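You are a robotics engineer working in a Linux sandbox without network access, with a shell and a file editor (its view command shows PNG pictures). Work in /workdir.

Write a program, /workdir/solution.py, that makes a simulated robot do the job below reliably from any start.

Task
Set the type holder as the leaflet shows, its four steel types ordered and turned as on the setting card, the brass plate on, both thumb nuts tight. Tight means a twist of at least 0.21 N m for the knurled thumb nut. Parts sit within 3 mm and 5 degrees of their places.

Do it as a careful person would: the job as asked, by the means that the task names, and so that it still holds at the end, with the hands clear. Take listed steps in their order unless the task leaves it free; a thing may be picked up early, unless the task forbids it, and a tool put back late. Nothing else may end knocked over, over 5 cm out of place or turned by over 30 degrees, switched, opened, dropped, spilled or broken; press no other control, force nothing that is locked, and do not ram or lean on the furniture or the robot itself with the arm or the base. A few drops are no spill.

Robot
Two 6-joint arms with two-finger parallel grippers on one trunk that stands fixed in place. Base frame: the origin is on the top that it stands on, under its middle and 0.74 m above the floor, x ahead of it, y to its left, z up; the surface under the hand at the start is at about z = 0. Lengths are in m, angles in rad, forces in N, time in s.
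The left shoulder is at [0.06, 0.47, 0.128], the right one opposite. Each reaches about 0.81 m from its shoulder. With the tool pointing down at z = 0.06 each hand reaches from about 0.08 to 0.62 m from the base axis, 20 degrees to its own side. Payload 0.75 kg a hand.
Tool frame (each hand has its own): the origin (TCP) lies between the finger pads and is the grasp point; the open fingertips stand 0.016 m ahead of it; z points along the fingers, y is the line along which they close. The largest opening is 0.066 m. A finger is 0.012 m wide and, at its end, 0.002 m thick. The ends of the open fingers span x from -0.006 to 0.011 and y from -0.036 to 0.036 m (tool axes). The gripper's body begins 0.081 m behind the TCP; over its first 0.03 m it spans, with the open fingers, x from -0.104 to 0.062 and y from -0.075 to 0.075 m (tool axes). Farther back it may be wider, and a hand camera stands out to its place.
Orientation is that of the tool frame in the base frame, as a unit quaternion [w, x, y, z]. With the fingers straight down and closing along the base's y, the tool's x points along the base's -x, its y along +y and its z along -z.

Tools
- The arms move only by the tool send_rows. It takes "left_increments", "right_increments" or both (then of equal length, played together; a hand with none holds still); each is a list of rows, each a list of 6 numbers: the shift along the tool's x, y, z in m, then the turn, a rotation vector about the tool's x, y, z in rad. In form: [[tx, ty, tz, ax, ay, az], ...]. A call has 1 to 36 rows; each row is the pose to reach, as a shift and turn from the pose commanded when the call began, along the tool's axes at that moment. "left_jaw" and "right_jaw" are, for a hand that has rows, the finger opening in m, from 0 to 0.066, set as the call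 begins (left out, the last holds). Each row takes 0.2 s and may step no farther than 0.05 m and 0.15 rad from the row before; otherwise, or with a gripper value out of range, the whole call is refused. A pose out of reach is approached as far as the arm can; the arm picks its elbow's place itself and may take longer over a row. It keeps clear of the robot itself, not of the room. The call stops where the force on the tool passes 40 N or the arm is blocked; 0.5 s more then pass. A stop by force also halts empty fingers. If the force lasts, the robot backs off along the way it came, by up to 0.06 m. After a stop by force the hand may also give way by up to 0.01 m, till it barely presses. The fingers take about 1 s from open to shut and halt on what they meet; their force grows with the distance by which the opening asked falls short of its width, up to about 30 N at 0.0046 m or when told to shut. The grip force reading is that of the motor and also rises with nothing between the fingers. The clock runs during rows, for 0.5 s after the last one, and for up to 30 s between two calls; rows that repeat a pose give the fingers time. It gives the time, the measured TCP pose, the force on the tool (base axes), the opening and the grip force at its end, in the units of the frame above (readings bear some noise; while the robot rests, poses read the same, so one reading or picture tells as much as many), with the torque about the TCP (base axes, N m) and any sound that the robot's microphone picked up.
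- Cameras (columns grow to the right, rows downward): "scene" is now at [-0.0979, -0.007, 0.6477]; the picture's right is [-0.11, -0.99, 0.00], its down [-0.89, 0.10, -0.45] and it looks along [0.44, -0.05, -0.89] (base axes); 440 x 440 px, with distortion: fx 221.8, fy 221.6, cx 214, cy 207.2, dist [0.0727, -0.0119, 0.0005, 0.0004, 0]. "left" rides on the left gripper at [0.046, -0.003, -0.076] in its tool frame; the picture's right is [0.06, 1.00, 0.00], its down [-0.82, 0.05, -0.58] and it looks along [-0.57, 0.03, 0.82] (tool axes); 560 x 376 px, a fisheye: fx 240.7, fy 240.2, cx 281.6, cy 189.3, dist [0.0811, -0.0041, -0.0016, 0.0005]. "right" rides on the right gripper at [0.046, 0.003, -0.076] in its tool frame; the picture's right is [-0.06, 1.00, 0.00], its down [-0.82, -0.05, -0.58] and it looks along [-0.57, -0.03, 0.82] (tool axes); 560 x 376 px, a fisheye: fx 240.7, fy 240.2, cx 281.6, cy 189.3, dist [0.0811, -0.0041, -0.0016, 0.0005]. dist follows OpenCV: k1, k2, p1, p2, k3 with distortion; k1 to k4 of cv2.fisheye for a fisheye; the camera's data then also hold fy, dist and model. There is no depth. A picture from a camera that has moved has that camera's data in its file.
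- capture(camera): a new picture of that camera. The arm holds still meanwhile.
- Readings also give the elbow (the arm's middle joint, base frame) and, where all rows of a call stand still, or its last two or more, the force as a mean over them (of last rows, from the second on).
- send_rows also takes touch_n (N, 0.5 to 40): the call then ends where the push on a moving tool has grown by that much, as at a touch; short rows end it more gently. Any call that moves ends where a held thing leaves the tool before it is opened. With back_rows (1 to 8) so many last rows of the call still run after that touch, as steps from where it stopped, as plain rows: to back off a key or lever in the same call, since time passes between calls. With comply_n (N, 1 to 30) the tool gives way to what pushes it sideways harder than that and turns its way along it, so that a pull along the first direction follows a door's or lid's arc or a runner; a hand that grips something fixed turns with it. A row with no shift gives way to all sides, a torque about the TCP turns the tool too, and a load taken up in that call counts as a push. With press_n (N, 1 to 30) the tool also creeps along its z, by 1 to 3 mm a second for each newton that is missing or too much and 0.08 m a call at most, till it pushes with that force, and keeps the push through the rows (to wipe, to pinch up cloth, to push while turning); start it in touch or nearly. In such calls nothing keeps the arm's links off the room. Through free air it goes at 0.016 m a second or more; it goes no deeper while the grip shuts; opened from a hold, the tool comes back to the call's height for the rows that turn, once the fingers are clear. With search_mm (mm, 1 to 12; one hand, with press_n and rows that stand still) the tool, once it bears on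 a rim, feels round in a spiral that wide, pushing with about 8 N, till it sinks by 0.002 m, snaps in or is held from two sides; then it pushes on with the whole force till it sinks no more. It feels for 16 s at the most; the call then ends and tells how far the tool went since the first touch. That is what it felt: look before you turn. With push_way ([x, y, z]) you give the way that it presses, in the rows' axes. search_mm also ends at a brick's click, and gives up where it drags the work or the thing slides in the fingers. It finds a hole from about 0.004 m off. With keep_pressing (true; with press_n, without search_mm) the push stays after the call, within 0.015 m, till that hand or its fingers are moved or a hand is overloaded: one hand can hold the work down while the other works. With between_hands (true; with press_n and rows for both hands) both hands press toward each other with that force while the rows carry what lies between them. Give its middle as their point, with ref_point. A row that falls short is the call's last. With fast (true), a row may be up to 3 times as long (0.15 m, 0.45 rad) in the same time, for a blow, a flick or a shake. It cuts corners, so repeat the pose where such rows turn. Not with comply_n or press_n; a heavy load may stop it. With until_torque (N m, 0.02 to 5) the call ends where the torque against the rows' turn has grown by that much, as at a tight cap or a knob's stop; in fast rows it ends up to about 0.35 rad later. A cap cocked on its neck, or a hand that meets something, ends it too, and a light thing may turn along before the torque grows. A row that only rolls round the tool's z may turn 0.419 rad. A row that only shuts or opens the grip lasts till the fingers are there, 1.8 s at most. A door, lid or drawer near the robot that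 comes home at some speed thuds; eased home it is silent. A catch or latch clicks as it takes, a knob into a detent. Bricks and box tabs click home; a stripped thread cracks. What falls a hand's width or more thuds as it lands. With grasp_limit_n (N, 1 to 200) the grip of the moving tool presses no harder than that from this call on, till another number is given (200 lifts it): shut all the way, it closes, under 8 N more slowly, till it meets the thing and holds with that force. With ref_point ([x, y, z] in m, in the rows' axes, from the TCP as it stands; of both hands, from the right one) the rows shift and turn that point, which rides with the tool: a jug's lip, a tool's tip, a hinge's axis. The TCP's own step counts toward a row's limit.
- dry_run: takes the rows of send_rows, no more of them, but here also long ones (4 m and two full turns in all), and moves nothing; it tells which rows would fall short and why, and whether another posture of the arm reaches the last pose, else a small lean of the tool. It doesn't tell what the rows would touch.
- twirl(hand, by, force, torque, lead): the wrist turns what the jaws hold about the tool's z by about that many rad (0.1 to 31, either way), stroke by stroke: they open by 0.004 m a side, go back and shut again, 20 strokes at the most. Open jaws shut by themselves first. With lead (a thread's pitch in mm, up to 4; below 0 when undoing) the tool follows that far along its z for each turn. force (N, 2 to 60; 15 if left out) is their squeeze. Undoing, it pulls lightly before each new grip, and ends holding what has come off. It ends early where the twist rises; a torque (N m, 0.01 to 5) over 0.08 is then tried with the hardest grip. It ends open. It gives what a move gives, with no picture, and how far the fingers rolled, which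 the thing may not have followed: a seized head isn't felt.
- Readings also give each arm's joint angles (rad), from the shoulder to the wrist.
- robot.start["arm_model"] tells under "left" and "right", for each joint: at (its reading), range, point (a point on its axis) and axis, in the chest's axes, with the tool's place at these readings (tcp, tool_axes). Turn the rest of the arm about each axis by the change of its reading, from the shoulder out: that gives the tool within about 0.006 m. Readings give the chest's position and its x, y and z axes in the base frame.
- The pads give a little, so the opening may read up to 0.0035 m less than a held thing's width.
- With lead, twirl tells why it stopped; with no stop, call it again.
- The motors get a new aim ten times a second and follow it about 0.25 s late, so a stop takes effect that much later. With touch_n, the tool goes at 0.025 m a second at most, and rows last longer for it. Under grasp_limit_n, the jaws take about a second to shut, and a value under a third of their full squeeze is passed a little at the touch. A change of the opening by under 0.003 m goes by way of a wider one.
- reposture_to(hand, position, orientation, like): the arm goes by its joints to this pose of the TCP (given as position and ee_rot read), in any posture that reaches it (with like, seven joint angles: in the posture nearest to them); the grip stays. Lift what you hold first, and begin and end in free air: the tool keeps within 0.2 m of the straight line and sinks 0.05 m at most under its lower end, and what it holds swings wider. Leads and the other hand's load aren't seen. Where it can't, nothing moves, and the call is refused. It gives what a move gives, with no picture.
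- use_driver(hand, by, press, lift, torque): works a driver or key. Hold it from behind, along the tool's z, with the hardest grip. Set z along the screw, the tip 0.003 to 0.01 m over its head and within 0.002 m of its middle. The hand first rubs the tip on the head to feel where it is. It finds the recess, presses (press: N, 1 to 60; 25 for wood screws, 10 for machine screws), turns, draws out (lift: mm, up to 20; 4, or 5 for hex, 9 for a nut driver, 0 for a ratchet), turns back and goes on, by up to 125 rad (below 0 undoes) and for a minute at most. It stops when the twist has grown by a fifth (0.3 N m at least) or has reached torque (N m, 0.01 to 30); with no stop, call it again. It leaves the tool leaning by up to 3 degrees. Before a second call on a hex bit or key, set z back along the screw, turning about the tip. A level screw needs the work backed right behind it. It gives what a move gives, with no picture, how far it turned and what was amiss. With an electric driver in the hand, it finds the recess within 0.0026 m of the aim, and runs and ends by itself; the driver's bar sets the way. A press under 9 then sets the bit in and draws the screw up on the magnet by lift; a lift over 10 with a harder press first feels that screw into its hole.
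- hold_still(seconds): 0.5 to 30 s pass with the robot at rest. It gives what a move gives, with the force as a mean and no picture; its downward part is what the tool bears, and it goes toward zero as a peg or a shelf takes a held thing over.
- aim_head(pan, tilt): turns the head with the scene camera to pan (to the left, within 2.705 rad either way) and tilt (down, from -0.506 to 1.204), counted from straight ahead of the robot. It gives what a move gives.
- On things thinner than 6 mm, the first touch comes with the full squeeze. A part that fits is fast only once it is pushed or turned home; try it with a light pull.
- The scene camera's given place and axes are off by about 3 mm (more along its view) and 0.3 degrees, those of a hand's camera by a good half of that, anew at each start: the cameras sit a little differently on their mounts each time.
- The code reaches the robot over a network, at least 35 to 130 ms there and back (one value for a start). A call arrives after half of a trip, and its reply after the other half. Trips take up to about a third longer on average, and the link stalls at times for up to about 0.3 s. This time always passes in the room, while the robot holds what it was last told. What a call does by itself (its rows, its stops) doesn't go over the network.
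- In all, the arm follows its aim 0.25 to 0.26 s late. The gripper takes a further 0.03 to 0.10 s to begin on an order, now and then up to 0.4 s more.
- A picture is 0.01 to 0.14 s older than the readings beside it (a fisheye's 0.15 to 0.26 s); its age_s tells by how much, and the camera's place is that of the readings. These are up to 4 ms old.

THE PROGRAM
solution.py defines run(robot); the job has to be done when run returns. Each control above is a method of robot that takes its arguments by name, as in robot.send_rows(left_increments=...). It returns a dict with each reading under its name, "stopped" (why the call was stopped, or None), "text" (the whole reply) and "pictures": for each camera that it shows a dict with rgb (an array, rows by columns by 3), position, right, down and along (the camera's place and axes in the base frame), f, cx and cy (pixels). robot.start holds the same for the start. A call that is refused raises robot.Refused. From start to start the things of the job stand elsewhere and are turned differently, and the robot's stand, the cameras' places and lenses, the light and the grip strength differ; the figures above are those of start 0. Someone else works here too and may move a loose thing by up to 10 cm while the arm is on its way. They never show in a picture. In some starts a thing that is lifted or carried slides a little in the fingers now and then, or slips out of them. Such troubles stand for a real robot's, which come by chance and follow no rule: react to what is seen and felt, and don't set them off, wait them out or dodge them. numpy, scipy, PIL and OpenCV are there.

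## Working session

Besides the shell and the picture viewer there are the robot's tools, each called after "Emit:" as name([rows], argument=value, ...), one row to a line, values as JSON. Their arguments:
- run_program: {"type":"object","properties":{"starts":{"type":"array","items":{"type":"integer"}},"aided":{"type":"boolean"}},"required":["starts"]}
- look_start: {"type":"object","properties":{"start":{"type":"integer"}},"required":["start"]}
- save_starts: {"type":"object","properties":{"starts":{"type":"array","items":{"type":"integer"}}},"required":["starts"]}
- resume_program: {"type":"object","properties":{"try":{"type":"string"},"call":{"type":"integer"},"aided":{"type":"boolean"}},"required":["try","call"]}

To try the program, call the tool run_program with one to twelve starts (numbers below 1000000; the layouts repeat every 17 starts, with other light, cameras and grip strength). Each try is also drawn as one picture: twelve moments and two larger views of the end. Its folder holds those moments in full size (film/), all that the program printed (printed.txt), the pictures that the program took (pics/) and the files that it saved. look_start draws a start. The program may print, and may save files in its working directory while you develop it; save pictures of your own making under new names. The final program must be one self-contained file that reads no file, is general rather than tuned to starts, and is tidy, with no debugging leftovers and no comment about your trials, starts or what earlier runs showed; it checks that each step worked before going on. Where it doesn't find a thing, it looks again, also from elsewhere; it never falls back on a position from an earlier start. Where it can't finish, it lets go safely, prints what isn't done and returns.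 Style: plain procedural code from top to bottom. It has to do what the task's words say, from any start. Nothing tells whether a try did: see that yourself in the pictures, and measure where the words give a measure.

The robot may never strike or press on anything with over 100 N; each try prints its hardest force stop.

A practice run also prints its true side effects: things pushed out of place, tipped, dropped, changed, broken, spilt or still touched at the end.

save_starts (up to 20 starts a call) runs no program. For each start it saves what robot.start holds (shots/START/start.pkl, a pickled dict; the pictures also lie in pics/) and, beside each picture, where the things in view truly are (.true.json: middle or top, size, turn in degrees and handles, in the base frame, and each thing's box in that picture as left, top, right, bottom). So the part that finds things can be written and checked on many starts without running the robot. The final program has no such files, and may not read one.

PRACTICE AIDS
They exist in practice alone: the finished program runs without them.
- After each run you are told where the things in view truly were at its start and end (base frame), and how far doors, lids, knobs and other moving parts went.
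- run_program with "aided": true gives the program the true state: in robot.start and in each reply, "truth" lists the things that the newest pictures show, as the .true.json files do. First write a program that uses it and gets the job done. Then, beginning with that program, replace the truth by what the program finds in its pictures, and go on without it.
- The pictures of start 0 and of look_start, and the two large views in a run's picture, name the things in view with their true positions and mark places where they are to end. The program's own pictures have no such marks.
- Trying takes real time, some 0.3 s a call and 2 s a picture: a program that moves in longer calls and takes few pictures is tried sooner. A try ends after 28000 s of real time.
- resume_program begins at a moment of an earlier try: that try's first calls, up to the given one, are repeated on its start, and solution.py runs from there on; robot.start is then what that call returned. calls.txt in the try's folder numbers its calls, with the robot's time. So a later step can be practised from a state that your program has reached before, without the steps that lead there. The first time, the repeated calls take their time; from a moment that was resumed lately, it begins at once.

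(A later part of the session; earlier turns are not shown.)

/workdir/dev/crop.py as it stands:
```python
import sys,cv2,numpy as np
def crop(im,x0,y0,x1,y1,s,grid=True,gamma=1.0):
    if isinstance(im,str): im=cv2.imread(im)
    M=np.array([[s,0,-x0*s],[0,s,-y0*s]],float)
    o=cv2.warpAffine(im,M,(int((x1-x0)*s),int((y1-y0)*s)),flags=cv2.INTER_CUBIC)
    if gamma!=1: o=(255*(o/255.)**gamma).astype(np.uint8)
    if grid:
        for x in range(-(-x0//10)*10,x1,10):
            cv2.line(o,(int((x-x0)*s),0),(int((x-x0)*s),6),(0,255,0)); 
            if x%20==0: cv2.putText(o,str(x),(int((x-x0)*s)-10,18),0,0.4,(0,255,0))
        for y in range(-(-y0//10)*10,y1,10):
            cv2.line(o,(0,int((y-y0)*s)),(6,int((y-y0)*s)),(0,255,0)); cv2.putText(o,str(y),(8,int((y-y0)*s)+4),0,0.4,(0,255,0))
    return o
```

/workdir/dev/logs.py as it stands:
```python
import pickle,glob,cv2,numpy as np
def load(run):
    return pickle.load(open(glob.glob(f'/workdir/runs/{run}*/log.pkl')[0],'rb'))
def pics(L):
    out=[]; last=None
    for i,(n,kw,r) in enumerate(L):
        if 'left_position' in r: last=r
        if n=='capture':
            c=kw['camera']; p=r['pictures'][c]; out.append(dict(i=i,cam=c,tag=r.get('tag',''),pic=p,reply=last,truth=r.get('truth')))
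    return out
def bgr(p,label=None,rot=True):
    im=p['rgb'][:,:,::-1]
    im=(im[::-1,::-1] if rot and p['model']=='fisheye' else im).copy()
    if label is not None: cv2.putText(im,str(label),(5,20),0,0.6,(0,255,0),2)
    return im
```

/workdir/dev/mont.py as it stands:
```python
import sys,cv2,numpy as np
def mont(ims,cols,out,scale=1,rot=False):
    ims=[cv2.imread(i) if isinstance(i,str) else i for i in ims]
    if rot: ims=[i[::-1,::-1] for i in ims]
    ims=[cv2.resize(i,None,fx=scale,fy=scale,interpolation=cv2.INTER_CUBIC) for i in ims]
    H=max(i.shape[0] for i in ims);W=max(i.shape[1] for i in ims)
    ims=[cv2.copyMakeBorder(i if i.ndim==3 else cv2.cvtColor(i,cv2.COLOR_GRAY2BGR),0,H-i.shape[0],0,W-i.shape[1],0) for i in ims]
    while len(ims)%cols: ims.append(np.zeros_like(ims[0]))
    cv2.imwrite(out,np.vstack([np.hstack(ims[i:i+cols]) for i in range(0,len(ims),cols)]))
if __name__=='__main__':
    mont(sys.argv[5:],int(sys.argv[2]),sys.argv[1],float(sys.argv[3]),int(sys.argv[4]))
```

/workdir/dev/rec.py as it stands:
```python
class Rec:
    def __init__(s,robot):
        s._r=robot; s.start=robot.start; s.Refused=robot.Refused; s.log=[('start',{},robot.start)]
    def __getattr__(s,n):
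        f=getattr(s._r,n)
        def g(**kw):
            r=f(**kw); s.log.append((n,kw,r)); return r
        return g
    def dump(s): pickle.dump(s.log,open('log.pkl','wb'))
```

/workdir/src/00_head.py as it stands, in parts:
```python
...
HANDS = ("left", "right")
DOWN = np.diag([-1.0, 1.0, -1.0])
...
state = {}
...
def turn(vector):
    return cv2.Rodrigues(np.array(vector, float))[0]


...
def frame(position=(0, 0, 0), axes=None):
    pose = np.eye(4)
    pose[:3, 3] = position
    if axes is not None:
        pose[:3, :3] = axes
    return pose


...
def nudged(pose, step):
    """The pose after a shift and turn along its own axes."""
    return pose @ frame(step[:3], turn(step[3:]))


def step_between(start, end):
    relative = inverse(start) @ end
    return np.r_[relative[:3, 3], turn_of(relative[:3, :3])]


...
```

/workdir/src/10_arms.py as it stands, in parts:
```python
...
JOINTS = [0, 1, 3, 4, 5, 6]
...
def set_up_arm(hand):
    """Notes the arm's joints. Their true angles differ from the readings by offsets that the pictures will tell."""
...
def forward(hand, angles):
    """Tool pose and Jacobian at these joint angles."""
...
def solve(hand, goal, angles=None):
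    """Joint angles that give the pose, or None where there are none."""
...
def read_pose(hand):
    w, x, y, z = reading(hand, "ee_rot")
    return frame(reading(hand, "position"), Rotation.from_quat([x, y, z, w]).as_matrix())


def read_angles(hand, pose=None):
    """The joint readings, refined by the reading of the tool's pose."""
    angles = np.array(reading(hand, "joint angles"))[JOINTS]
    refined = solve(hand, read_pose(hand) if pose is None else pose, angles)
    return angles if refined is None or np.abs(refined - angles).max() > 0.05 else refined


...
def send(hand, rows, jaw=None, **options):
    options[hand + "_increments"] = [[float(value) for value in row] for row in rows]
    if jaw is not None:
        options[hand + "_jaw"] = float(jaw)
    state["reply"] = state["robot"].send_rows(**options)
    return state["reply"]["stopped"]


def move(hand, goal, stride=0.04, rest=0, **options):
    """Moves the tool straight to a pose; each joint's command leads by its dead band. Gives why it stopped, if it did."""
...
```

Emit:
run_program(starts=[17,18,19,20,21,22,23,24,25], aided=true)

```text
start 17: the program ran to its end; ended at 98 s after 79 calls; force stops 0; side effects: none; picture: runs/007_start17/film.png
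truly, at the start (base frame, m): steel type middle [0.134, -0.033, 0.021], turned -50.0 degrees; steel type middle [0.126, 0.262, 0.021], turned 37.0 degrees; steel type middle [0.141, 0.088, 0.021], turned 11.0 degrees; steel type middle [0.176, 0.005, 0.021], turned 179.0 degrees; brass retaining plate middle [0.213, -0.29, 0.017], turned -90.0 degrees; knurled thumb nut middle [0.302, -0.286, 0.008], turned 73.0 degrees; knurled thumb nut middle [0.333, -0.058, 0.008], turned -88.0 degrees; type holder leaflet middle [0.511, -0.22, 0.133], turned -85.0 degrees; setting card middle [0.522, 0.199, 0.089], turned -73.0 degrees
truly, at the end (base frame, m): steel type middle [0.134, -0.033, 0.021], turned -50.0 degrees; steel type middle [0.126, 0.262, 0.021], turned 37.0 degrees; steel type middle [0.141, 0.088, 0.021], turned 11.0 degrees; steel type middle [0.176, 0.005, 0.021], turned 179.0 degrees; brass retaining plate middle [0.213, -0.29, 0.017], turned -90.0 degrees; knurled thumb nut middle [0.302, -0.286, 0.008], turned 73.0 degrees; knurled thumb nut middle [0.333, -0.058, 0.008], turned -88.0 degrees; type holder leaflet middle [0.511, -0.22, 0.133], turned -85.0 degrees
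[[1.3, 3.3, 1.1, 1.0, 1.9], [1.0, 2.3, 1.4, 1.8, 1.7], [1.9, 2.1, 1.1, 1.5, 2.6], [1.4, 1.4, 1.4, 1.6, 1.8]]

start 18: the program ran to its end; ended at 96 s after 79 calls; force stops 0; side effects: none; picture: runs/007_start18/film.png
truly, at the start (base frame, m): steel type middle [0.153, 0.047, 0.021], turned 79.0 degrees; steel type middle [0.338, 0.211, 0.021], turned 65.0 degrees; steel type middle [0.285, 0.131, 0.021], turned 165.0 degrees; steel type middle [0.335, 0.096, 0.021], turned -69.0 degrees; brass retaining plate middle [0.212, -0.29, 0.017], turned -91.0 degrees; knurled thumb nut middle [0.336, -0.046, 0.008], turned 18.0 degrees; knurled thumb nut middle [0.29, -0.38, 0.008], turned -18.0 degrees; type holder leaflet middle [0.54, -0.273, 0.133], turned -83.0 degrees; setting card middle [0.468, 0.126, 0.089], turned -97.0 degrees
truly, at the end (base frame, m): steel type middle [0.153, 0.047, 0.021], turned 79.0 degrees; steel type middle [0.338, 0.211, 0.021], turned 65.0 degrees; steel type middle [0.285, 0.131, 0.021], turned 165.0 degrees; steel type middle [0.335, 0.096, 0.021], turned -69.0 degrees; brass retaining plate middle [0.212, -0.29, 0.017], turned -91.0 degrees; knurled thumb nut middle [0.336, -0.046, 0.008], turned 18.0 degrees; knurled thumb nut middle [0.29, -0.38, 0.008], turned -18.0 degrees; type holder leaflet middle [0.54, -0.273, 0.133], turned -83.0 degrees
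[[0.9, 0.9, 1.6, 0.5, 2.4], [2.1, 2.7, 4.5, 3.7, 1.7], [3.0, 3.2, 1.3, 0.5, 1.1], [1.9, 1.8, 1.9, 6.0, 1.8]]

start 19: the program ran to its end; ended at 101 s after 80 calls; force stops 0; side effects: none; picture: runs/007_start19/film.png
truly, at the start (base frame, m): steel type middle [0.157, 0.091, 0.021], turned -68.0 degrees; steel type middle [0.348, 0.159, 0.021], turned -179.0 degrees; steel type middle [0.085, 0.223, 0.021], turned 44.0 degrees; steel type middle [0.274, 0.516, 0.021], turned 60.0 degrees; brass retaining plate middle [0.213, -0.14, 0.017], turned -90.0 degrees; knurled thumb nut middle [0.131, -0.14, 0.008], turned -102.0 degrees; knurled thumb nut middle [0.273, -0.186, 0.008], turned -81.0 degrees; type holder leaflet middle [0.462, -0.129, 0.133], turned -99.0 degrees; setting card middle [0.538, 0.3, 0.089], turned -91.0 degrees
truly, at the end (base frame, m): steel type middle [0.157, 0.091, 0.021], turned -68.0 degrees; steel type middle [0.348, 0.159, 0.021], turned -179.0 degrees; steel type middle [0.085, 0.223, 0.021], turned 44.0 degrees; steel type middle [0.274, 0.516, 0.021], turned 60.0 degrees; brass retaining plate middle [0.213, -0.14, 0.017], turned -90.0 degrees; knurled thumb nut middle [0.131, -0.14, 0.008], turned -102.0 degrees; knurled thumb nut middle [0.273, -0.186, 0.008], turned -81.0 degrees; setting card middle [0.538, 0.3, 0.089], turned -91.0 degrees
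[[2.3, 1.2, 1.5, 3.4, 2.5], [2.2, 1.2, 2.7, 2.7, 2.9], [1.8, 1.7, 1.5, 2.7, 2.7], [1.1, 1.6, 3.3, 3.8, 0.8]]

start 20: the program ran to its end; ended at 97 s after 79 calls; force stops 0; side effects: none; picture: runs/007_start20/film.png
truly, at the start (base frame, m): steel type middle [0.34, 0.423, 0.021], turned -147.0 degrees; steel type middle [0.127, 0.008, 0.021], turned -97.0 degrees; steel type middle [0.345, 0.313, 0.021], turned 132.0 degrees; steel type middle [0.299, 0.225, 0.021], turned -5.0 degrees; brass retaining plate middle [0.163, -0.19, 0.017], turned -90.0 degrees; knurled thumb nut middle [0.37, 0.128, 0.008], turned -130.0 degrees; knurled thumb nut middle [0.085, -0.233, 0.008], turned 109.0 degrees; type holder leaflet middle [0.46, -0.129, 0.133], turned -86.0 degrees; setting card middle [0.491, 0.354, 0.089], turned -109.0 degrees
truly, at the end (base frame, m): steel type middle [0.34, 0.423, 0.021], turned -147.0 degrees; steel type middle [0.127, 0.008, 0.021], turned -97.0 degrees; steel type middle [0.345, 0.313, 0.021], turned 132.0 degrees; steel type middle [0.299, 0.225, 0.021], turned -5.0 degrees; brass retaining plate middle [0.163, -0.19, 0.017], turned -90.0 degrees; knurled thumb nut middle [0.37, 0.128, 0.008], turned -130.0 degrees; knurled thumb nut middle [0.085, -0.233, 0.008], turned 109.0 degrees; setting card middle [0.491, 0.354, 0.089], turned -109.0 degrees
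[[1.5, 2.5, 1.6, 0.6, 2.9], [1.4, 1.9, 1.4, 0.6, 1.8], [1.5, 2.1, 1.5, 1.5, 1.6], [2.7, 1.9, 2.0, 2.1, 3.1]]

start 21: the program ran to its end; ended at 100 s after 79 calls; force stops 0; side effects: none; picture: runs/007_start21/film.png
truly, at the start (base frame, m): steel type middle [0.375, 0.341, 0.021], turned -168.0 degrees; steel type middle [0.408, 0.425, 0.021], turned 59.0 degrees; steel type middle [0.219, 0.036, 0.021], turned 43.0 degrees; steel type middle [0.143, 0.196, 0.021], turned 68.0 degrees; brass retaining plate middle [0.263, -0.19, 0.017], turned -90.0 degrees; knurled thumb nut middle [0.385, -0.082, 0.008], turned 67.0 degrees; knurled thumb nut middle [0.339, -0.22, 0.008], turned 41.0 degrees; type holder leaflet middle [0.573, -0.188, 0.133], turned -96.0 degrees; setting card middle [0.571, 0.345, 0.089], turned -77.0 degrees
truly, at the end (base frame, m): steel type middle [0.375, 0.341, 0.021], turned -168.0 degrees; steel type middle [0.408, 0.425, 0.021], turned 59.0 degrees; steel type middle [0.219, 0.036, 0.021], turned 43.0 degrees; steel type middle [0.143, 0.196, 0.021], turned 68.0 degrees; brass retaining plate middle [0.263, -0.19, 0.017], turned -90.0 degrees; knurled thumb nut middle [0.385, -0.082, 0.008], turned 67.0 degrees; knurled thumb nut middle [0.339, -0.22, 0.008], turned 41.0 degrees; setting card middle [0.571, 0.345, 0.089], turned -77.0 degrees
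[[0.9, 1.3, 2.2, 3.1, 1.6], [0.9, 0.7, 1.6, 2.7, 3.2], [1.2, 1.3, 0.4, 1.8, 2.0], [2.2, 2.2, 1.4, 1.4, 1.3]]

start 22: the program ran to its end; ended at 97 s after 80 calls; force stops 0; side effects: none; picture: runs/007_start22/film.png
truly, at the start (base frame, m): steel type middle [0.224, -0.028, 0.021], turned 68.0 degrees; steel type middle [0.191, -0.11, 0.021], turned 168.0 degrees; steel type middle [0.228, -0.091, 0.021], turned -114.0 degrees; steel type middle [0.219, 0.087, 0.021], turned -123.0 degrees; brass retaining plate middle [0.063, -0.29, 0.017], turned -90.0 degrees; knurled thumb nut middle [-0.059, -0.275, 0.008], turned 164.0 degrees; knurled thumb nut middle [0.162, -0.368, 0.008], turned 128.0 degrees; type holder leaflet middle [0.387, -0.341, 0.133], turned -97.0 degrees; setting card middle [0.351, 0.145, 0.089], turned -82.0 degrees
truly, at the end (base frame, m): steel type middle [0.224, -0.028, 0.021], turned 68.0 degrees; steel type middle [0.191, -0.11, 0.021], turned 168.0 degrees; steel type middle [0.228, -0.091, 0.021], turned -114.0 degrees; steel type middle [0.219, 0.087, 0.021], turned -123.0 degrees; brass retaining plate middle [0.063, -0.29, 0.017], turned -90.0 degrees; knurled thumb nut middle [-0.059, -0.275, 0.008], turned 164.0 degrees; knurled thumb nut middle [0.162, -0.368, 0.008], turned 128.0 degrees; type holder leaflet middle [0.387, -0.341, 0.133], turned -97.0 degrees; setting card middle [0.351, 0.145, 0.089], turned -82.0 degrees
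[[1.8, 1.0, 2.1, 1.4, 1.0], [1.8, 1.4, 1.9, 2.0, 0.2], [3.1, 2.4, 1.8, 0.6, 1.3], [0.4, 3.1, 5.9, 1.8, 2.2]]

start 23: the program ran to its end; ended at 95 s after 79 calls; force stops 0; side effects: none; picture: runs/007_start23/film.png
truly, at the start (base frame, m): steel type middle [0.205, 0.236, 0.021], turned 130.0 degrees; steel type middle [0.188, 0.02, 0.021], turned 79.0 degrees; steel type middle [0.465, 0.154, 0.021], turned 68.0 degrees; steel type middle [0.1, -0.001, 0.021], turned 83.0 degrees; brass retaining plate middle [0.263, -0.29, 0.017], turned -90.0 degrees; knurled thumb nut middle [0.371, -0.231, 0.008], turned 62.0 degrees; knurled thumb nut middle [0.316, -0.175, 0.008], turned -150.0 degrees; type holder leaflet middle [0.583, -0.274, 0.133], turned -90.0 degrees; setting card middle [0.64, 0.193, 0.089], turned -91.0 degrees
truly, at the end (base frame, m): steel type middle [0.205, 0.236, 0.021], turned 130.0 degrees; steel type middle [0.188, 0.02, 0.021], turned 79.0 degrees; steel type middle [0.465, 0.154, 0.021], turned 68.0 degrees; steel type middle [0.1, -0.001, 0.021], turned 83.0 degrees; brass retaining plate middle [0.263, -0.29, 0.017], turned -90.0 degrees; knurled thumb nut middle [0.371, -0.231, 0.008], turned 62.0 degrees; knurled thumb nut middle [0.316, -0.175, 0.008], turned -150.0 degrees
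[[1.5, 1.3, 2.3, 0.5, 1.4], [2.1, 1.1, 1.7, 1.2, 0.7], [1.9, 2.1, 1.1, 0.9, 0.9], [8.4, 1.9, 1.6, 2.1, 3.7]]

start 24: the program ran to its end; ended at 99 s after 79 calls; force stops 0; side effects: none; picture: runs/007_start24/film.png
truly, at the start (base frame, m): steel type middle [0.409, 0.195, 0.021], turned 87.0 degrees; steel type middle [0.38, -0.013, 0.021], turned 76.0 degrees; steel type middle [0.292, 0.331, 0.021], turned 59.0 degrees; steel type middle [0.371, 0.102, 0.021], turned -16.0 degrees; brass retaining plate middle [0.26, -0.289, 0.017], turned -87.0 degrees; knurled thumb nut middle [0.223, -0.112, 0.008], turned 15.0 degrees; knurled thumb nut middle [0.424, -0.193, 0.008], turned 55.0 degrees; setting card middle [0.569, 0.258, 0.089], turned -94.0 degrees; type holder leaflet middle [0.581, -0.29, 0.133], turned -84.0 degrees
truly, at the end (base frame, m): steel type middle [0.409, 0.195, 0.021], turned 87.0 degrees; steel type middle [0.38, -0.013, 0.021], turned 76.0 degrees; steel type middle [0.292, 0.331, 0.021], turned 59.0 degrees; steel type middle [0.371, 0.102, 0.021], turned -16.0 degrees; brass retaining plate middle [0.26, -0.289, 0.017], turned -87.0 degrees; knurled thumb nut middle [0.223, -0.112, 0.008], turned 15.0 degrees; knurled thumb nut middle [0.424, -0.193, 0.008], turned 55.0 degrees
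[[1.7, 5.1, 1.1, 2.2, 2.1], [1.6, 2.6, 2.3, 1.6, 0.2], [1.0, 0.9, 2.1, 1.4, 1.7], [1.1, 7.1, 2.1, 2.3, 1.9]]

start 25: the program ran to its end; ended at 99 s after 79 calls; force stops 0; side effects: none; picture: runs/007_start25/film.png
truly, at the start (base frame, m): steel type middle [0.171, 0.266, 0.021], turned 135.0 degrees; steel type middle [0.216, 0.2, 0.021], turned -110.0 degrees; steel type middle [0.209, -0.045, 0.021], turned 161.0 degrees; steel type middle [0.138, 0.346, 0.009], turned -106.0 degrees; brass retaining plate middle [0.064, -0.24, 0.017], turned -89.0 degrees; knurled thumb nut middle [0.179, 0.15, 0.008], turned 49.0 degrees; knurled thumb nut middle [0.242, -0.158, 0.008], turned 16.0 degrees; type holder leaflet middle [0.43, -0.166, 0.133], turned -92.0 degrees; setting card middle [0.357, 0.254, 0.089], turned -99.0 degrees
truly, at the end (base frame, m): steel type middle [0.171, 0.266, 0.021], turned 135.0 degrees; steel type middle [0.216, 0.2, 0.021], turned -110.0 degrees; steel type middle [0.209, -0.045, 0.021], turned 161.0 degrees; steel type middle [0.138, 0.346, 0.009], turned -106.0 degrees; brass retaining plate middle [0.064, -0.24, 0.017], turned -89.0 degrees; knurled thumb nut middle [0.179, 0.15, 0.008], turned 49.0 degrees; knurled thumb nut middle [0.242, -0.158, 0.008], turned 16.0 degrees; setting card middle [0.357, 0.254, 0.089], turned -99.0 degrees; type holder leaflet middle [0.43, -0.166, 0.133], turned -92.0 degrees
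[[1.8, 1.5, 1.0, 1.5, 0.9], [1.5, 1.3, 1.9, 1.7, 0.9], [1.4, 2.4, 2.4, 2.0, 2.7], [2.2, 1.1, 0.8, 0.9, 1.9]]
```

```bash
cd /workdir && cat > /tmp/a.py <<'E'
import sys; sys.path.insert(0,'/workdir/dev')
for f in ('src/00_head.py','src/10_arms.py','dev/tools.py'): exec(open('/workdir/'+f).read())
np.set_printoptions(precision=1,suppress=True,linewidth=200)
for run in ('007_start18','007_start22'):
    L=load(run); state.update(robot=type('o',(),dict(start=L[0][2])),reply=L[0][2]); set_up_arm('left'); h='left'
    C=read_pose(h); qc=read_angles(h); q=qc.copy(); qr=qc.copy()
    for n,kw,r in L:
        if n!='send_rows' or 'left_increments' not in kw: continue
        for row in kw['left_increments']: qn=solve(h,nudged(C,np.array(row)),locals().get('qn',qc))
        C=nudged(C,np.array(kw['left_increments'][-1])); state['reply']=r; q2=read_angles(h); qr2=np.array(r['left_joint angles'])[JOINTS]
        if isinstance(r.get('tag'),tuple):
            print(r['tag'][1],'dcmd',' '.join('%6.1f'%v for v in (qn-qc)*1e3),'| dq',' '.join('%5.1f'%v for v in (q2-q)*1e3),'| raw',' '.join('%3.0f'%v for v in (qr2-qr)*1e3),'| c-q',' '.join('%5.1f'%v for v in (qn-q2)*1e3))
        qc=qn; q=q2; qr=qr2
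    print()
E
python3 /tmp/a.py
```

```text
0 dcmd   13.7   12.6  -37.2  -34.1   19.1   17.4 | dq   3.5  16.7 -27.7 -31.1  20.3  10.1 | raw   3  17 -28 -31  19  10 | c-q   1.7   6.4 -30.1  16.7   9.0  -5.5
1 dcmd    0.0  -26.6   24.1    9.3  -13.7  -16.8 | dq   1.5   0.5   1.8   1.9  -3.1  -4.4 | raw   0   0   2   3  -3  -5 | c-q   0.2 -20.7  -7.8  24.1  -1.5 -17.9
2 dcmd  -10.3   -4.8    5.8    1.5   -4.3   -0.2 | dq  -0.0  -0.3   0.0   3.1  -3.1  -9.0 | raw   0   0   0   2  -4 -11 | c-q -10.0 -25.2  -2.0  22.6  -2.7  -9.2
3 dcmd   -1.2   -4.7    5.7   -7.8   -1.2   20.8 | dq  -2.1  -6.1   8.7  -1.4  -6.3  12.4 | raw  -2  -7   8  -2  -5  14 | c-q  -9.1 -23.8  -5.0  16.2   2.5  -0.7
4 dcmd    6.7   23.4  -19.5   -0.6   11.5  -15.3 | dq  -0.1  -0.1  -8.2  -2.4  13.5  -2.7 | raw   0   0  -7  -1  12  -3 | c-q  -2.4  -0.2 -16.3  17.9   0.5 -13.3
0 dcmd   -8.2   10.7   -8.5   26.6  -10.7   -7.7 | dq  -0.7  11.2 -12.0  22.1  -9.4 -12.7 | raw   0  12 -15  20  -7 -11 | c-q  -9.8  -0.7 -12.8  22.5  -0.9  -8.3
1 dcmd   -0.9   -2.1   19.6   -7.7   10.4   16.9 | dq  -1.8   0.6   6.9  -3.9  11.0  13.0 | raw  -1   0   8  -5   9  13 | c-q  -9.0  -3.4  -0.1  18.6  -1.5  -4.4
2 dcmd    1.2  -20.9  -18.7    8.5  -12.8  -20.0 | dq  -0.1   0.7 -16.2   8.9  -6.8 -12.8 | raw   0   0 -15   9  -7 -13 | c-q  -7.6 -25.0  -2.6  18.2  -7.5 -11.6
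3 dcmd    3.5   -1.8   28.6  -12.9    0.3   16.8 | dq   0.8  -2.1  23.1 -13.0  -3.6   4.2 | raw   0  -1  24 -10  -3   4 | c-q  -4.8 -24.7   2.9  18.3  -3.6   1.0
4 dcmd   -0.3    0.2  -26.3   12.2    9.9    0.8 | dq  -0.7   0.8 -15.8  13.3  10.2   1.4 | raw   0   0 -16  12   8   2 | c-q  -4.5 -25.3  -7.6  17.2  -3.8   0.3
0 dcmd   10.8   -3.5   -1.7  -10.6    4.9   13.6 | dq   2.1  -0.3  -6.6 -10.2   8.5  12.2 | raw   1   0  -5  -9   7  10 | c-q   4.2 -28.4  -2.7  16.8  -7.4   1.7
1 dcmd    4.2   -2.9   20.6   11.8   -9.4    0.2 | dq  10.3  -3.6  12.3   3.8 -10.1   9.7 | raw   9  -2   9   3  -7   9 | c-q  -1.8 -27.7   5.7  24.7  -6.6  -7.7
2 dcmd  -16.6    0.8  -23.2    2.4   12.6  -21.2 | dq  -5.8   0.2  -9.8   5.6   7.5 -15.1 | raw  -5  -2  -9   6   9 -14 | c-q -12.6 -27.1  -7.8  21.5  -1.5 -13.8
3 dcmd   -0.2    0.4   18.3   -9.7   -3.5   17.8 | dq  -0.9  -2.5   6.2  -4.5  -4.2   5.4 | raw   0   0   5  -4  -5   5 | c-q -11.9 -24.2   4.3  16.3  -0.8  -1.4
4 dcmd    0.8   24.8  -19.8    3.3    9.4    0.7 | dq  -1.2   0.6  -1.6   1.4   4.7  -1.4 | raw  -2   0  -1   0   5   0 | c-q  -9.9   0.0 -13.9  18.2   3.8   0.7
0 dcmd   16.3    8.7   -6.0  -16.1    3.4  -16.2 | dq   3.9  10.8 -10.3 -12.5   6.3   0.1 | raw   4  11  -9 -12   7  -2 | c-q   2.5  -2.1  -9.7  14.5   0.9 -15.6
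1 dcmd    4.2  -24.0   20.6   -1.3   -9.0   -2.8 | dq   6.4  -0.0   6.6  -4.2  -0.6  -4.3 | raw   7  -2   7  -5  -3  -1 | c-q   0.3 -26.1   4.3  17.5  -7.4 -14.1
2 dcmd  -12.3   -1.8  -17.9    9.3   -2.3   13.7 | dq  -1.5  -6.8   2.3   9.7  -9.8   1.3 | raw  -2  -5   2  10  -9   0 | c-q -10.5 -21.1 -15.9  17.1   0.2  -1.8
3 dcmd   -0.2   27.1  -21.3  -12.9   14.1    0.5 | dq  -0.4   4.3 -19.7 -14.9  10.3   0.3 | raw   0   5 -21 -15  12   0 | c-q -10.3   1.7 -17.4  19.1   3.9  -1.5
4 dcmd    0.3    0.6   31.4   14.1   -8.6   -0.2 | dq   0.1   1.5  15.2  13.7  -8.9   1.1 | raw   0   0  15  15  -9   1 | c-q -10.1   0.8  -1.1  19.4   4.2  -2.7

0 dcmd    2.7   26.4   -0.1   -7.3    8.1   -0.5 | dq   0.1   2.7   7.1  -7.2  -2.4   1.8 | raw   0   5   5  -9  -2   3 | c-q   8.2  -2.3  -6.2  13.9   4.8   2.8
1 dcmd    2.0    1.8  -23.0   -0.2   10.3  -14.2 | dq   6.0   3.5 -11.8  -4.9  11.9   1.3 | raw   7   2 -10  -3  11   0 | c-q   4.1  -4.0 -17.4  18.6   3.2 -12.6
2 dcmd  -14.1  -23.9   21.7   11.2  -13.9   -3.9 | dq  -0.0  -0.4   5.3   6.6  -9.5  -2.8 | raw   0   0   5   5  -9  -1 | c-q  -9.9 -27.5  -0.9  23.1  -1.2 -13.8
3 dcmd   -3.9   -1.4   -0.1   -7.8    7.8   -0.9 | dq  -4.2  -5.4   4.4  -1.7   2.1  -5.3 | raw  -6  -5   3  -2   3  -6 | c-q  -9.6 -23.5  -5.5  17.0   4.5  -9.4
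4 dcmd    0.6   26.0  -21.0   -0.1    0.1   16.5 | dq  -0.5   0.7  -0.6  -2.3  -3.3   8.5 | raw   0   0   0  -1  -3   9 | c-q  -8.5   1.8 -25.8  19.2   7.9  -1.3
0 dcmd   -4.5   10.4  -13.8   25.9    0.1  -25.1 | dq  -2.9  13.1 -19.3  26.7   5.0 -14.4 | raw  -1  14 -19  26   5 -14 | c-q -10.1  -0.8 -20.3  18.4   3.0 -12.0
1 dcmd   -0.9  -24.8   21.9  -12.7  -11.5    7.6 | dq  -1.2  -0.9   2.7  -9.2  -7.7  -2.0 | raw  -2   0   2  -9  -7   0 | c-q  -9.8 -24.7  -1.1  14.9  -0.9  -2.5
2 dcmd    0.5   -1.8    2.8    8.4    8.5   15.0 | dq   0.2  -5.1   8.4   3.1   4.4  16.5 | raw   0  -6   9   3   4  14 | c-q  -9.5 -21.5  -6.6  20.3   3.3  -4.0
3 dcmd    0.6   25.3  -22.0   -1.1   -7.4  -25.3 | dq   0.6   6.9  -9.9  -1.4  -5.7 -13.3 | raw   0   6 -11   0  -7 -14 | c-q  -9.5  -3.0 -18.7  20.6   1.6 -16.0
4 dcmd   -0.6  -25.6   20.6    0.7    9.8   -0.4 | dq  -0.9   0.8  -1.4   2.5  11.2  -2.9 | raw   0   0   0   0  10  -2 | c-q  -9.1 -29.3   3.3  18.8   0.2 -13.5
0 dcmd   15.1   -5.7  -25.8    1.0    4.4   28.5 | dq   4.3  -6.4  -9.4  -2.0   2.6  14.7 | raw   3  -6 -10   0   4  14 | c-q   1.6 -28.6 -13.1  21.8   2.0   0.3
1 dcmd    2.9   14.6   21.1    9.2    2.0    1.5 | dq   3.0   1.1   9.7   9.5   2.2   1.0 | raw   4   0  12   7   1   2 | c-q   1.5 -15.2  -1.7  21.6   1.8   0.8
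2 dcmd   -5.5   -0.1  -20.2  -12.0   -0.5    0.6 | dq   0.7  -0.6  -8.7  -4.8   2.8   4.6 | raw   0   0  -9  -1   2   4 | c-q  -4.7 -14.7 -13.2  14.4  -1.5  -3.2
3 dcmd   -5.5    0.6   20.3   -1.3   -9.2  -16.2 | dq  -1.4  -1.3   8.6  -2.8  -7.8  -9.3 | raw   0   0   5  -6  -5  -9 | c-q  -8.8 -12.9  -1.5  16.0  -2.9 -10.2
4 dcmd   -0.3    8.2  -20.3    7.4   10.7   17.4 | dq   0.4   2.0  -7.6   1.7   4.5   5.7 | raw   0   0  -5   2   2   7 | c-q  -9.6  -6.7 -14.3  21.7   3.4   1.5
0 dcmd   16.5    8.6   -3.2  -17.6    8.4  -17.0 | dq   6.0   8.7  -3.7 -14.3   9.9  -5.2 | raw   5  11  -5 -12  12  -7 | c-q   0.9  -6.8 -13.8  18.4   1.9 -10.3
1 dcmd   -1.0   -0.0    7.8    9.2   -7.5   -0.1 | dq  -0.3   0.8  -1.9  12.1  -9.8  -2.8 | raw   0   0  -2  10 -11  -4 | c-q   0.2  -7.7  -4.1  15.5   4.2  -7.6
2 dcmd   -0.3  -10.5   18.7  -15.0   14.4   14.7 | dq   0.2  -0.2  15.0 -16.5  14.0  12.2 | raw   0   0  16 -17  16  13 | c-q  -0.3 -18.0  -0.3  17.0   4.5  -5.1
3 dcmd   -0.9   -1.9  -28.3   13.9  -11.6  -21.2 | dq  -0.1   0.8 -17.6   8.2  -6.3 -10.3 | raw   0   0 -18   9  -9 -11 | c-q  -1.1 -20.8 -11.0  22.6  -0.8 -16.0
4 dcmd   -0.4   -9.5   21.4   -1.5    0.5    7.7 | dq   0.2  -1.8  11.3   3.1  -1.8  -3.2 | raw   0   0  11   3   0  -2 | c-q  -1.7 -28.4  -0.8  18.1   1.4  -5.1
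```

```bash
cd /workdir && cat > dev/ex4.py <<'E'
import pickle, time
def tool(x,y,z,yaw=0,lean=(0,0,0)):
    return frame((x,y,z),turn(lean)@turn((0,0,yaw))@DOWN)
def run(robot):
    cv2.setNumThreads(1)
    robot=Rec(robot); state.update(robot=robot,reply=robot.start)
    for h in HANDS: set_up_arm(h)
    try: body(robot)
    finally: robot.dump()
def body(robot):
    h='left'
    move('right',tool(0.22,-0.47,0.3)); move(h,tool(0.22,0.05,0.2,-np.pi/2)); move(h,tool(0.22,0.05,0.14,-np.pi/2),rest=2)
    def tag(t): robot.log[-1][2]['tag']=t
    for i in range(6): send(h,[np.zeros(6)]); tag('still')
    for i in range(3): state['reply']=robot.hold_still(seconds=1.0); tag('hold')
    for i in range(10): send(h,[[0,0,0.0003,0,0,0]]); tag('z')
    def ramp(d,n,rows,t,rest=0,**kw):
        for i in range(n):
            q=read_angles(h); A=forward(h,q)[0]
            send(h,[step_between(A,forward(h,q+d*min(1,(k+1)/rows))[0]) for k in range(rows+rest)],**kw); tag(t)
    one=np.array([1,1,-1,1,1,1.])*1e-3
    ramp(one*15,2,4,'pre'); ramp(one,16,1,'j1'); ramp(one*2,10,4,'j2slow',2)
    ramp(-one*6,10,6,'back',1)
    ramp(one*6,10,1,'touch',touch_n=20)
E
cat src/00_head.py src/10_arms.py dev/rec.py dev/ex4.py > solution.py
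cat > /tmp/a.py <<'E'
import sys; sys.path.insert(0,'/workdir/dev')
for f in ('src/00_head.py','src/10_arms.py','dev/tools.py'): exec(open('/workdir/'+f).read())
for run in sys.argv[1:]:
    L=load(run); state.update(robot=type('o',(),dict(start=L[0][2])),reply=L[0][2]); set_up_arm('left'); h='left'
    C=read_pose(h); qc=read_angles(h); q=qc.copy(); qr=qc.copy(); qn=qc; P=C
    for n,kw,r in L[1:]:
        if 'left_position' not in r: continue
        if 'left_increments' in kw:
            for row in kw['left_increments']: qn=solve(h,nudged(C,np.array(row)),qn)
            C=nudged(C,np.array(kw['left_increments'][-1]))
        state['reply']=r; q2=read_angles(h); qr2=np.array(r['left_joint angles'])[JOINTS]
        if r.get('tag'):
            print('%-6s'%r['tag'],'dq',' '.join('%4.1f'%v for v in (q2-q)*1e3),'|',' '.join('%2.0f'%v for v in (qr2-qr)*1e3),'|',' '.join('%3.0f'%v for v in (qn-q2)*1e3),'|',' '.join('%4.1f'%v for v in step_between(P,read_pose(h))[:3]*1e3))
        qc=qn; q=q2; qr=qr2; P=read_pose(h)
    print(r['text'])
E
```

```text
(no output)
```

Emit:
run_program(starts=[0], aided=true)

```text
start 0: the program ran to its end; ended at 85 s after 70 calls; force stops 0; side effects: none; picture: runs/008_start0/film.png
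truly, at the start (base frame, m): steel type middle [0.134, -0.033, 0.021], turned -50.0 degrees; steel type middle [0.126, 0.262, 0.021], turned 37.0 degrees; steel type middle [0.141, 0.088, 0.021], turned 11.0 degrees; steel type middle [0.176, 0.005, 0.021], turned 179.0 degrees; brass retaining plate middle [0.213, -0.29, 0.017], turned -90.0 degrees; knurled thumb nut middle [0.302, -0.286, 0.008], turned 73.0 degrees; knurled thumb nut middle [0.333, -0.058, 0.008], turned -88.0 degrees; setting card middle [0.522, 0.199, 0.089], turned -73.0 degrees; type holder leaflet middle [0.511, -0.22, 0.133], turned -85.0 degrees
truly, at the end (base frame, m): steel type middle [0.134, -0.033, 0.021], turned -50.0 degrees; steel type middle [0.126, 0.262, 0.021], turned 37.0 degrees; steel type middle [0.141, 0.088, 0.021], turned 11.0 degrees; steel type middle [0.176, 0.005, 0.021], turned 179.0 degrees; brass retaining plate middle [0.213, -0.29, 0.017], turned -90.0 degrees; knurled thumb nut middle [0.302, -0.286, 0.008], turned 73.0 degrees; knurled thumb nut middle [0.333, -0.058, 0.008], turned -88.0 degrees; setting card middle [0.522, 0.199, 0.089], turned -73.0 degrees; type holder leaflet middle [0.511, -0.22, 0.133], turned -85.0 degrees
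```

```bash
cd /workdir && python3 /tmp/a.py 008_start0
```

```text
still  dq  0.7  0.4  0.1 -1.9  0.3  1.1 |  0  0  2  0  0  0 |  -9  17  -6  12   5 -14 |  0.1  0.0  0.2
still  dq  0.2  1.9 -1.5 -1.0  2.2  0.3 |  0  2  0  0  2  0 |  -9  15  -4  13   3 -14 |  0.1  0.1  0.4
still  dq -0.2  0.2  0.3 -0.0 -0.6 -0.2 |  0  0  0  0  0  0 |  -9  15  -5  13   4 -14 | -0.0  0.1  0.2
still  dq -0.1 -0.3  0.7 -0.0 -0.5 -0.1 |  0  0  0  0  0  0 |  -8  15  -5  13   4 -14 |  0.1  0.0  0.1
still  dq -0.9 -0.8  1.6  1.8 -1.6 -1.2 |  0  0  0  0  0  0 |  -8  16  -7  11   6 -13 |  0.1  0.0  0.1
still  dq  0.0  0.1  0.2 -0.0 -0.3  0.0 |  0  0  0  0  0  0 |  -8  16  -7  11   6 -13 | -0.0  0.0  0.1
hold   dq  0.3  1.4 -1.0 -1.0  2.3  0.5 | -2  0  0  0  0  0 |  -8  15  -6  12   4 -13 |  0.2  0.0  0.3
hold   dq -0.1 -0.2  1.0 -0.0 -0.8 -0.1 |  0  0  0  0  0  0 |  -8  15  -7  12   4 -13 |  0.1  0.0  0.2
hold   dq -0.3 -0.1  0.8 -0.0 -0.7 -0.3 |  0  0  2  0  0  0 |  -7  15  -8  12   5 -13 |  0.1  0.1  0.2
z      dq -0.1 -0.3  0.7 -0.0 -0.5 -0.1 |  0  2  0  0  0  0 |  -7  15  -8  12   5 -13 |  0.1  0.0  0.1
z      dq -0.1 -0.3  0.7 -0.0 -0.5 -0.1 |  0  0  0  0  0  0 |  -7  16  -8  12   4 -13 |  0.1  0.0  0.1
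z      dq -0.1 -0.2  1.0 -0.0 -0.8 -0.1 |  0  0  0  0  0  0 |  -7  16  -8  12   4 -13 |  0.1  0.0  0.2
z      dq -0.5  4.0 -3.3  1.7  3.0 -0.8 |  0  2  0  0  0  0 |  -7  12  -4  10   0 -12 | -0.3  0.0  0.8
z      dq  0.1  0.4 -0.2  0.0 -0.1  0.1 |  0  0  0  0  0  0 |  -7  12  -3  10  -1 -12 | -0.1  0.0  0.1
z      dq  0.6 -0.9  1.7 -1.7 -4.4  0.9 |  0  0  0  0 -4 -2 |  -7  13  -4  12   3 -13 | -0.4  0.2  0.1
z      dq  0.0  0.1  0.2 -0.0 -0.3  0.0 |  0  0  0  0  0  0 |  -7  13  -4  12   2 -13 | -0.0  0.0  0.1
z      dq -1.0 -1.1  1.9  1.0 -3.5 -1.2 |  0  0  0  0 -1  0 |  -6  15  -5  11   5 -12 | -0.1  0.3  0.1
z      dq -0.1 -0.2  1.0 -0.0 -0.8 -0.1 |  0  0  2  0  0  0 |  -6  15  -5  11   5 -12 |  0.1  0.0  0.2
z      dq  0.4  1.9 -2.5 -1.0  3.3  0.6 |  0  0  0  0  0  0 |  -7  13  -2  12   1 -12 | -0.0  0.0  0.1
pre    dq  8.0 15.1 -0.2 16.4 10.8  5.0 |  8 15  0 14 10  7 |   0  13 -16  11   5  -2 | -0.5 -7.1  6.6
pre    dq 13.4 13.5 -13.1 14.5 14.9 10.9 | 14 14 -16 16 17 11 |   2  14 -19  11   5   2 | -3.4 -8.1  2.2
j1     dq  0.6  3.6 -5.2 -1.0  4.2  0.8 |  0  2 -4  0  2  0 |   2  12 -15  13   2   2 | -0.5  0.1  0.1
j1     dq  2.9  2.6 -3.1  0.1  0.3  2.9 |  2  4 -3  0  0  3 |   0  10 -13  14   3   0 | -1.1 -1.0  0.3
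j1     dq  0.1  0.3 -0.5  0.0  0.2  0.1 |  0  0  0  0  0  0 |   1  11 -13  15   4   1 | -0.1 -0.0 -0.0
j1     dq  0.1  0.5 -0.2  9.1 -0.1  1.3 |  0  1  0  8  0  0 |   2  11 -14   7   5   1 | -0.7 -1.7  0.1
j1     dq  0.1  0.3 -0.7 -0.0  0.5  0.1 |  0  0 -2  0  0  0 |   3  12 -14   8   5   2 | -0.1 -0.0 -0.1
j1     dq  2.1  0.3  0.3 -0.8  2.0  2.3 |  2  0  0  0  4  4 |   2  13 -15  10   4   0 |  0.2 -0.9  0.3
j1     dq  2.9 -0.3  1.5  0.2 -1.3  2.8 |  3  2  0  0  0  1 |   0  14 -18  11   7  -2 | -0.3 -1.3  0.4
j1     dq  0.1  0.6 -1.2  0.0  0.7  0.2 |  0  0  0  0  0  0 |   1  15 -18  12   7  -1 | -0.2 -0.0 -0.1
j1     dq  1.2  0.1 -0.1  0.1  0.0  1.2 |  2  0 -2  0  0  2 |   1  15 -19  12   8  -1 | -0.2 -0.5  0.0
j1     dq  1.8  3.4 -3.3  0.1 -0.2  1.8 |  2  2 -1  0  0  2 |  -0  13 -16  13   9  -2 | -1.1 -0.5  0.6
j1     dq -0.2  4.6 -5.3  6.2  8.9 -1.1 |  0  5 -5  6  8  0 |   1   9 -12   8   1   0 | -0.0 -1.2  0.5
j1     dq  0.1  0.7 -0.8  0.0  0.1  0.1 |  0  2  0  0  0  0 |   2  10 -12   9   2   1 | -0.2  0.0  0.1
j1     dq  0.6  2.2 -1.7  0.0 -0.5  0.6 |  2  1 -2  0  0  0 |   2   9 -12  10   4   2 | -0.6 -0.1  0.5
j1     dq  0.3  0.2 -0.3  0.0  0.1  0.3 |  0  0  0  0  0  0 |   3   9 -12  11   5   2 | -0.1 -0.1  0.0
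j1     dq  3.2 -0.9  1.8  0.2 -1.0  3.1 |  1  0  0  0  0  3 |   1  11 -15  12   7   0 | -0.2 -1.5  0.2
j1     dq  0.1  0.7 -1.0  0.0  0.4  0.2 |  2  0 -2  0 -1  0 |   2  12 -15  13   7   1 | -0.2 -0.0 -0.0
j2slow dq  3.2  1.9 -3.4  0.2  1.4  1.8 |  2  0  0  1  0  4 |   1  12 -14  15   8   1 | -1.0 -1.2 -0.1
j2slow dq  0.7  6.3 -7.4  4.5 10.0  0.2 |  2  7 -7  4 10  0 |   2   7  -9  12   0   3 | -0.3 -1.2  0.7
j2slow dq  2.9  1.0 -1.6  0.2  0.4  2.9 |  1  2 -2  0  0  2 |   1   8  -9  14   2   2 | -0.7 -1.2  0.0
j2slow dq  3.2 -1.6  2.3 -1.6 -4.4  3.4 |  4  0  0  0 -2  1 |  -0  12 -13  18   8   1 | -0.6 -1.0  0.0
j2slow dq -0.4  3.4 -1.7  6.6  6.2  7.1 |  0  4 -3  5  7  9 |   2  11 -14  13   4  -4 |  0.4 -1.2  1.0
j2slow dq  5.5  1.1 -2.1  0.4  0.7  5.4 |  5  0  0  0  0  5 |  -1  12 -14  15   5  -8 | -1.1 -2.3  0.0
j2slow dq -0.5  1.3 -0.7  9.1 -0.6 -0.6 |  0  1 -2  9  0  0 |   1  12 -15   8   8  -5 | -0.8 -1.4  0.4
j2slow dq  0.1  0.6 -1.3  0.0  0.7  0.2 |  0  0  0  0  0  0 |   3  14 -16  10   9  -3 | -0.2 -0.0 -0.1
j2slow dq  1.4  7.6 -8.7  4.7  9.9  1.0 |  2  7 -7  5  9  0 |   4   8  -9   7   2  -2 | -0.7 -1.3  0.9
j2slow dq  4.4  0.9 -0.3  0.4 -0.8  4.3 |  3  0 -2  0  0  6 |   1   9 -11   9   4  -4 | -0.8 -1.9  0.4
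back   dq  0.7 -0.2 -0.3 -5.5 -5.7 -1.4 |  0  0  0 -3 -7  0 |  -6   3  -4   8   4  -9 | -0.9  1.1 -0.1
back   dq -2.1 -1.1  4.4 -5.6 -9.4 -0.1 | -1  0  4 -7 -9 -2 | -10  -2  -3   8   7 -15 | -0.2  2.3  0.7
back   dq -7.2 -0.2  6.2 -5.0 -5.6 -6.6 | -7  0  5 -6 -5 -7 |  -8  -7  -3   7   7 -14 |  1.6  4.0  1.6
back   dq -6.2 -0.8  2.1 -2.2 -4.5 -5.9 | -7 -1  4 -1 -5 -7 |  -8 -12   0   3   5 -15 |  0.6  3.2  0.1
back   dq -8.8 -5.2  4.9 -5.1 -3.7 -10.8 | -9 -6  5 -4 -4 -9 |  -6 -13   1   2   3 -10 |  2.0  4.6 -1.1
back   dq -4.1 -7.2  8.9 -5.6 -7.9 -1.9 | -2 -7  9 -9 -8 -2 |  -8 -12  -2   2   5 -14 |  1.6  2.6 -0.7
back   dq -5.9 -4.9  4.4 -8.7 -1.9 -12.8 | -7 -5  5 -8 -2 -10 |  -8 -12  -0   5   1  -7 |  2.1  3.9 -1.0
back   dq -6.6 -7.2  4.5 -10.9 -10.0 -4.6 | -7 -7  3 -7 -9 -9 |  -7 -11   1  10   5  -9 |  1.0  5.0 -2.0
back   dq -6.2 -5.2  6.1  1.6 -1.6 -6.5 | -5 -3  5 -2 -2 -5 |  -7 -12   1   2   1  -9 |  2.0  1.9 -0.6
back   dq -7.0 -6.4  7.4 -6.3 -9.1 -5.9 | -7 -9 11 -5 -12 -5 |  -6 -11  -1   3   4  -9 |  1.6  4.1 -0.8
touch  dq  0.3 -2.1  3.0  0.8  1.0  0.1 |  0  0  0  0  4  0 |  -0  -3  -9   8   9  -3 |  0.8 -0.6 -0.1
touch  dq  4.9 -0.2 -0.8  0.2  0.9  4.9 |  3 -2  0  1  2  3 |   1   3 -15  14  14  -2 | -0.8 -2.1 -0.3
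touch  dq  5.8  0.8 -0.2 10.0  5.9  2.6 |  7  0  0 11  5  2 |   1   8 -21  10  14   2 | -0.5 -4.7  0.3
touch  dq  5.4  2.8 -11.5  5.6 14.9 11.7 |  6  6 -12  5 15 14 |   2  11 -15  10   5  -4 | -1.1 -3.4 -2.1
touch  dq  6.5  5.1 -5.3  4.8  4.5  8.6 |  7  3 -6  4  6  7 |   1  12 -16  11   7  -6 | -1.7 -3.5  0.8
touch  dq  7.8  4.7 -5.7  3.0  6.2  5.9 |  7  5 -5  5  5  5 |  -1  13 -16  14   7  -6 | -1.5 -3.8  0.5
touch  dq  2.1  6.1 -2.7 11.9  6.3  2.9 |  1  5 -1 10  5  2 |   3  13 -20   8   6  -3 | -0.5 -3.2  2.0
touch  dq  8.0  8.4 -10.7  4.0  9.1  4.8 |  9  9 -11  6  9  7 |   1  11 -15  10   3  -2 | -2.2 -3.9  0.8
touch  dq  8.1  0.9 -1.4  0.6  0.1  8.0 |  9  2 -2  0  0  9 |  -1  16 -20  16   9  -4 | -1.4 -3.5  0.2
touch  dq  6.6  6.5 -3.6  6.0  2.9  5.7 |  5  7 -5  5  5  5 |  -2  15 -23  16  13  -3 | -1.6 -3.8  2.0
time_s: 84.7
left_position: [0.1822, 0.0372, 0.1222]
left_ee_rot: [-0.048, 0.704, 0.709, -0.01]
left_wrist_force: [-1.5, 7.8, -1.3]
left_ft_torque: [-0.05, -0.05, -0.07]
left_grip_width: 0.066
left_grasp_force: 0.0
left_joint angles: [1.267, 0.398, 0.0, 1.377, 0.063, 1.445, -0.307]
left_elbow: [0.1118, 0.3081, 0.3825]
right_position: [0.2171, -0.473, 0.2984]
right_ee_rot: [0.001, 0.001, 1.0, 0.005]
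right_wrist_force: [-0.5, -0.2, -0.9]
right_ft_torque: [-0.02, 0.01, 0.02]
right_grip_width: 0.066
right_grasp_force: 0.0
right_joint angles: [-0.031, -0.63, 0.0, 1.887, 0.009, 1.883, -0.028]
right_elbow: [-0.0678, -0.4685, 0.4038]
left joints allow a turn about the tool's z of: [2.618, -3.316]
chest position: [0.0, -0.0, 0.128]
chest axes: [[1.0, 0.0, 0.0], [0.0, 1.0, 0.0], [0.0, 0.0, 1.0]]
head pan, tilt: [-0.112, 1.108]
```

```bash
cd /workdir && cat > /tmp/b.py <<'E'
import sys; sys.path.insert(0,'/workdir/dev')
from logs import *; from mont import mont
ims=[]
for s in (17,18,20,22,23,25):
    P=pics(load('007_start%d'%s)); ims.append(bgr(P[0]['pic'],s)[30:340])
mont(ims,3,'v/a.png',1.35)
P=pics(load('007_start25')); mont([bgr(p['pic'],p['i']) for p in P if p['tag'] in('survey','holder')][:9],3,'v/b.png')
E
python3 /tmp/b.py
```

```text
(no output)
```

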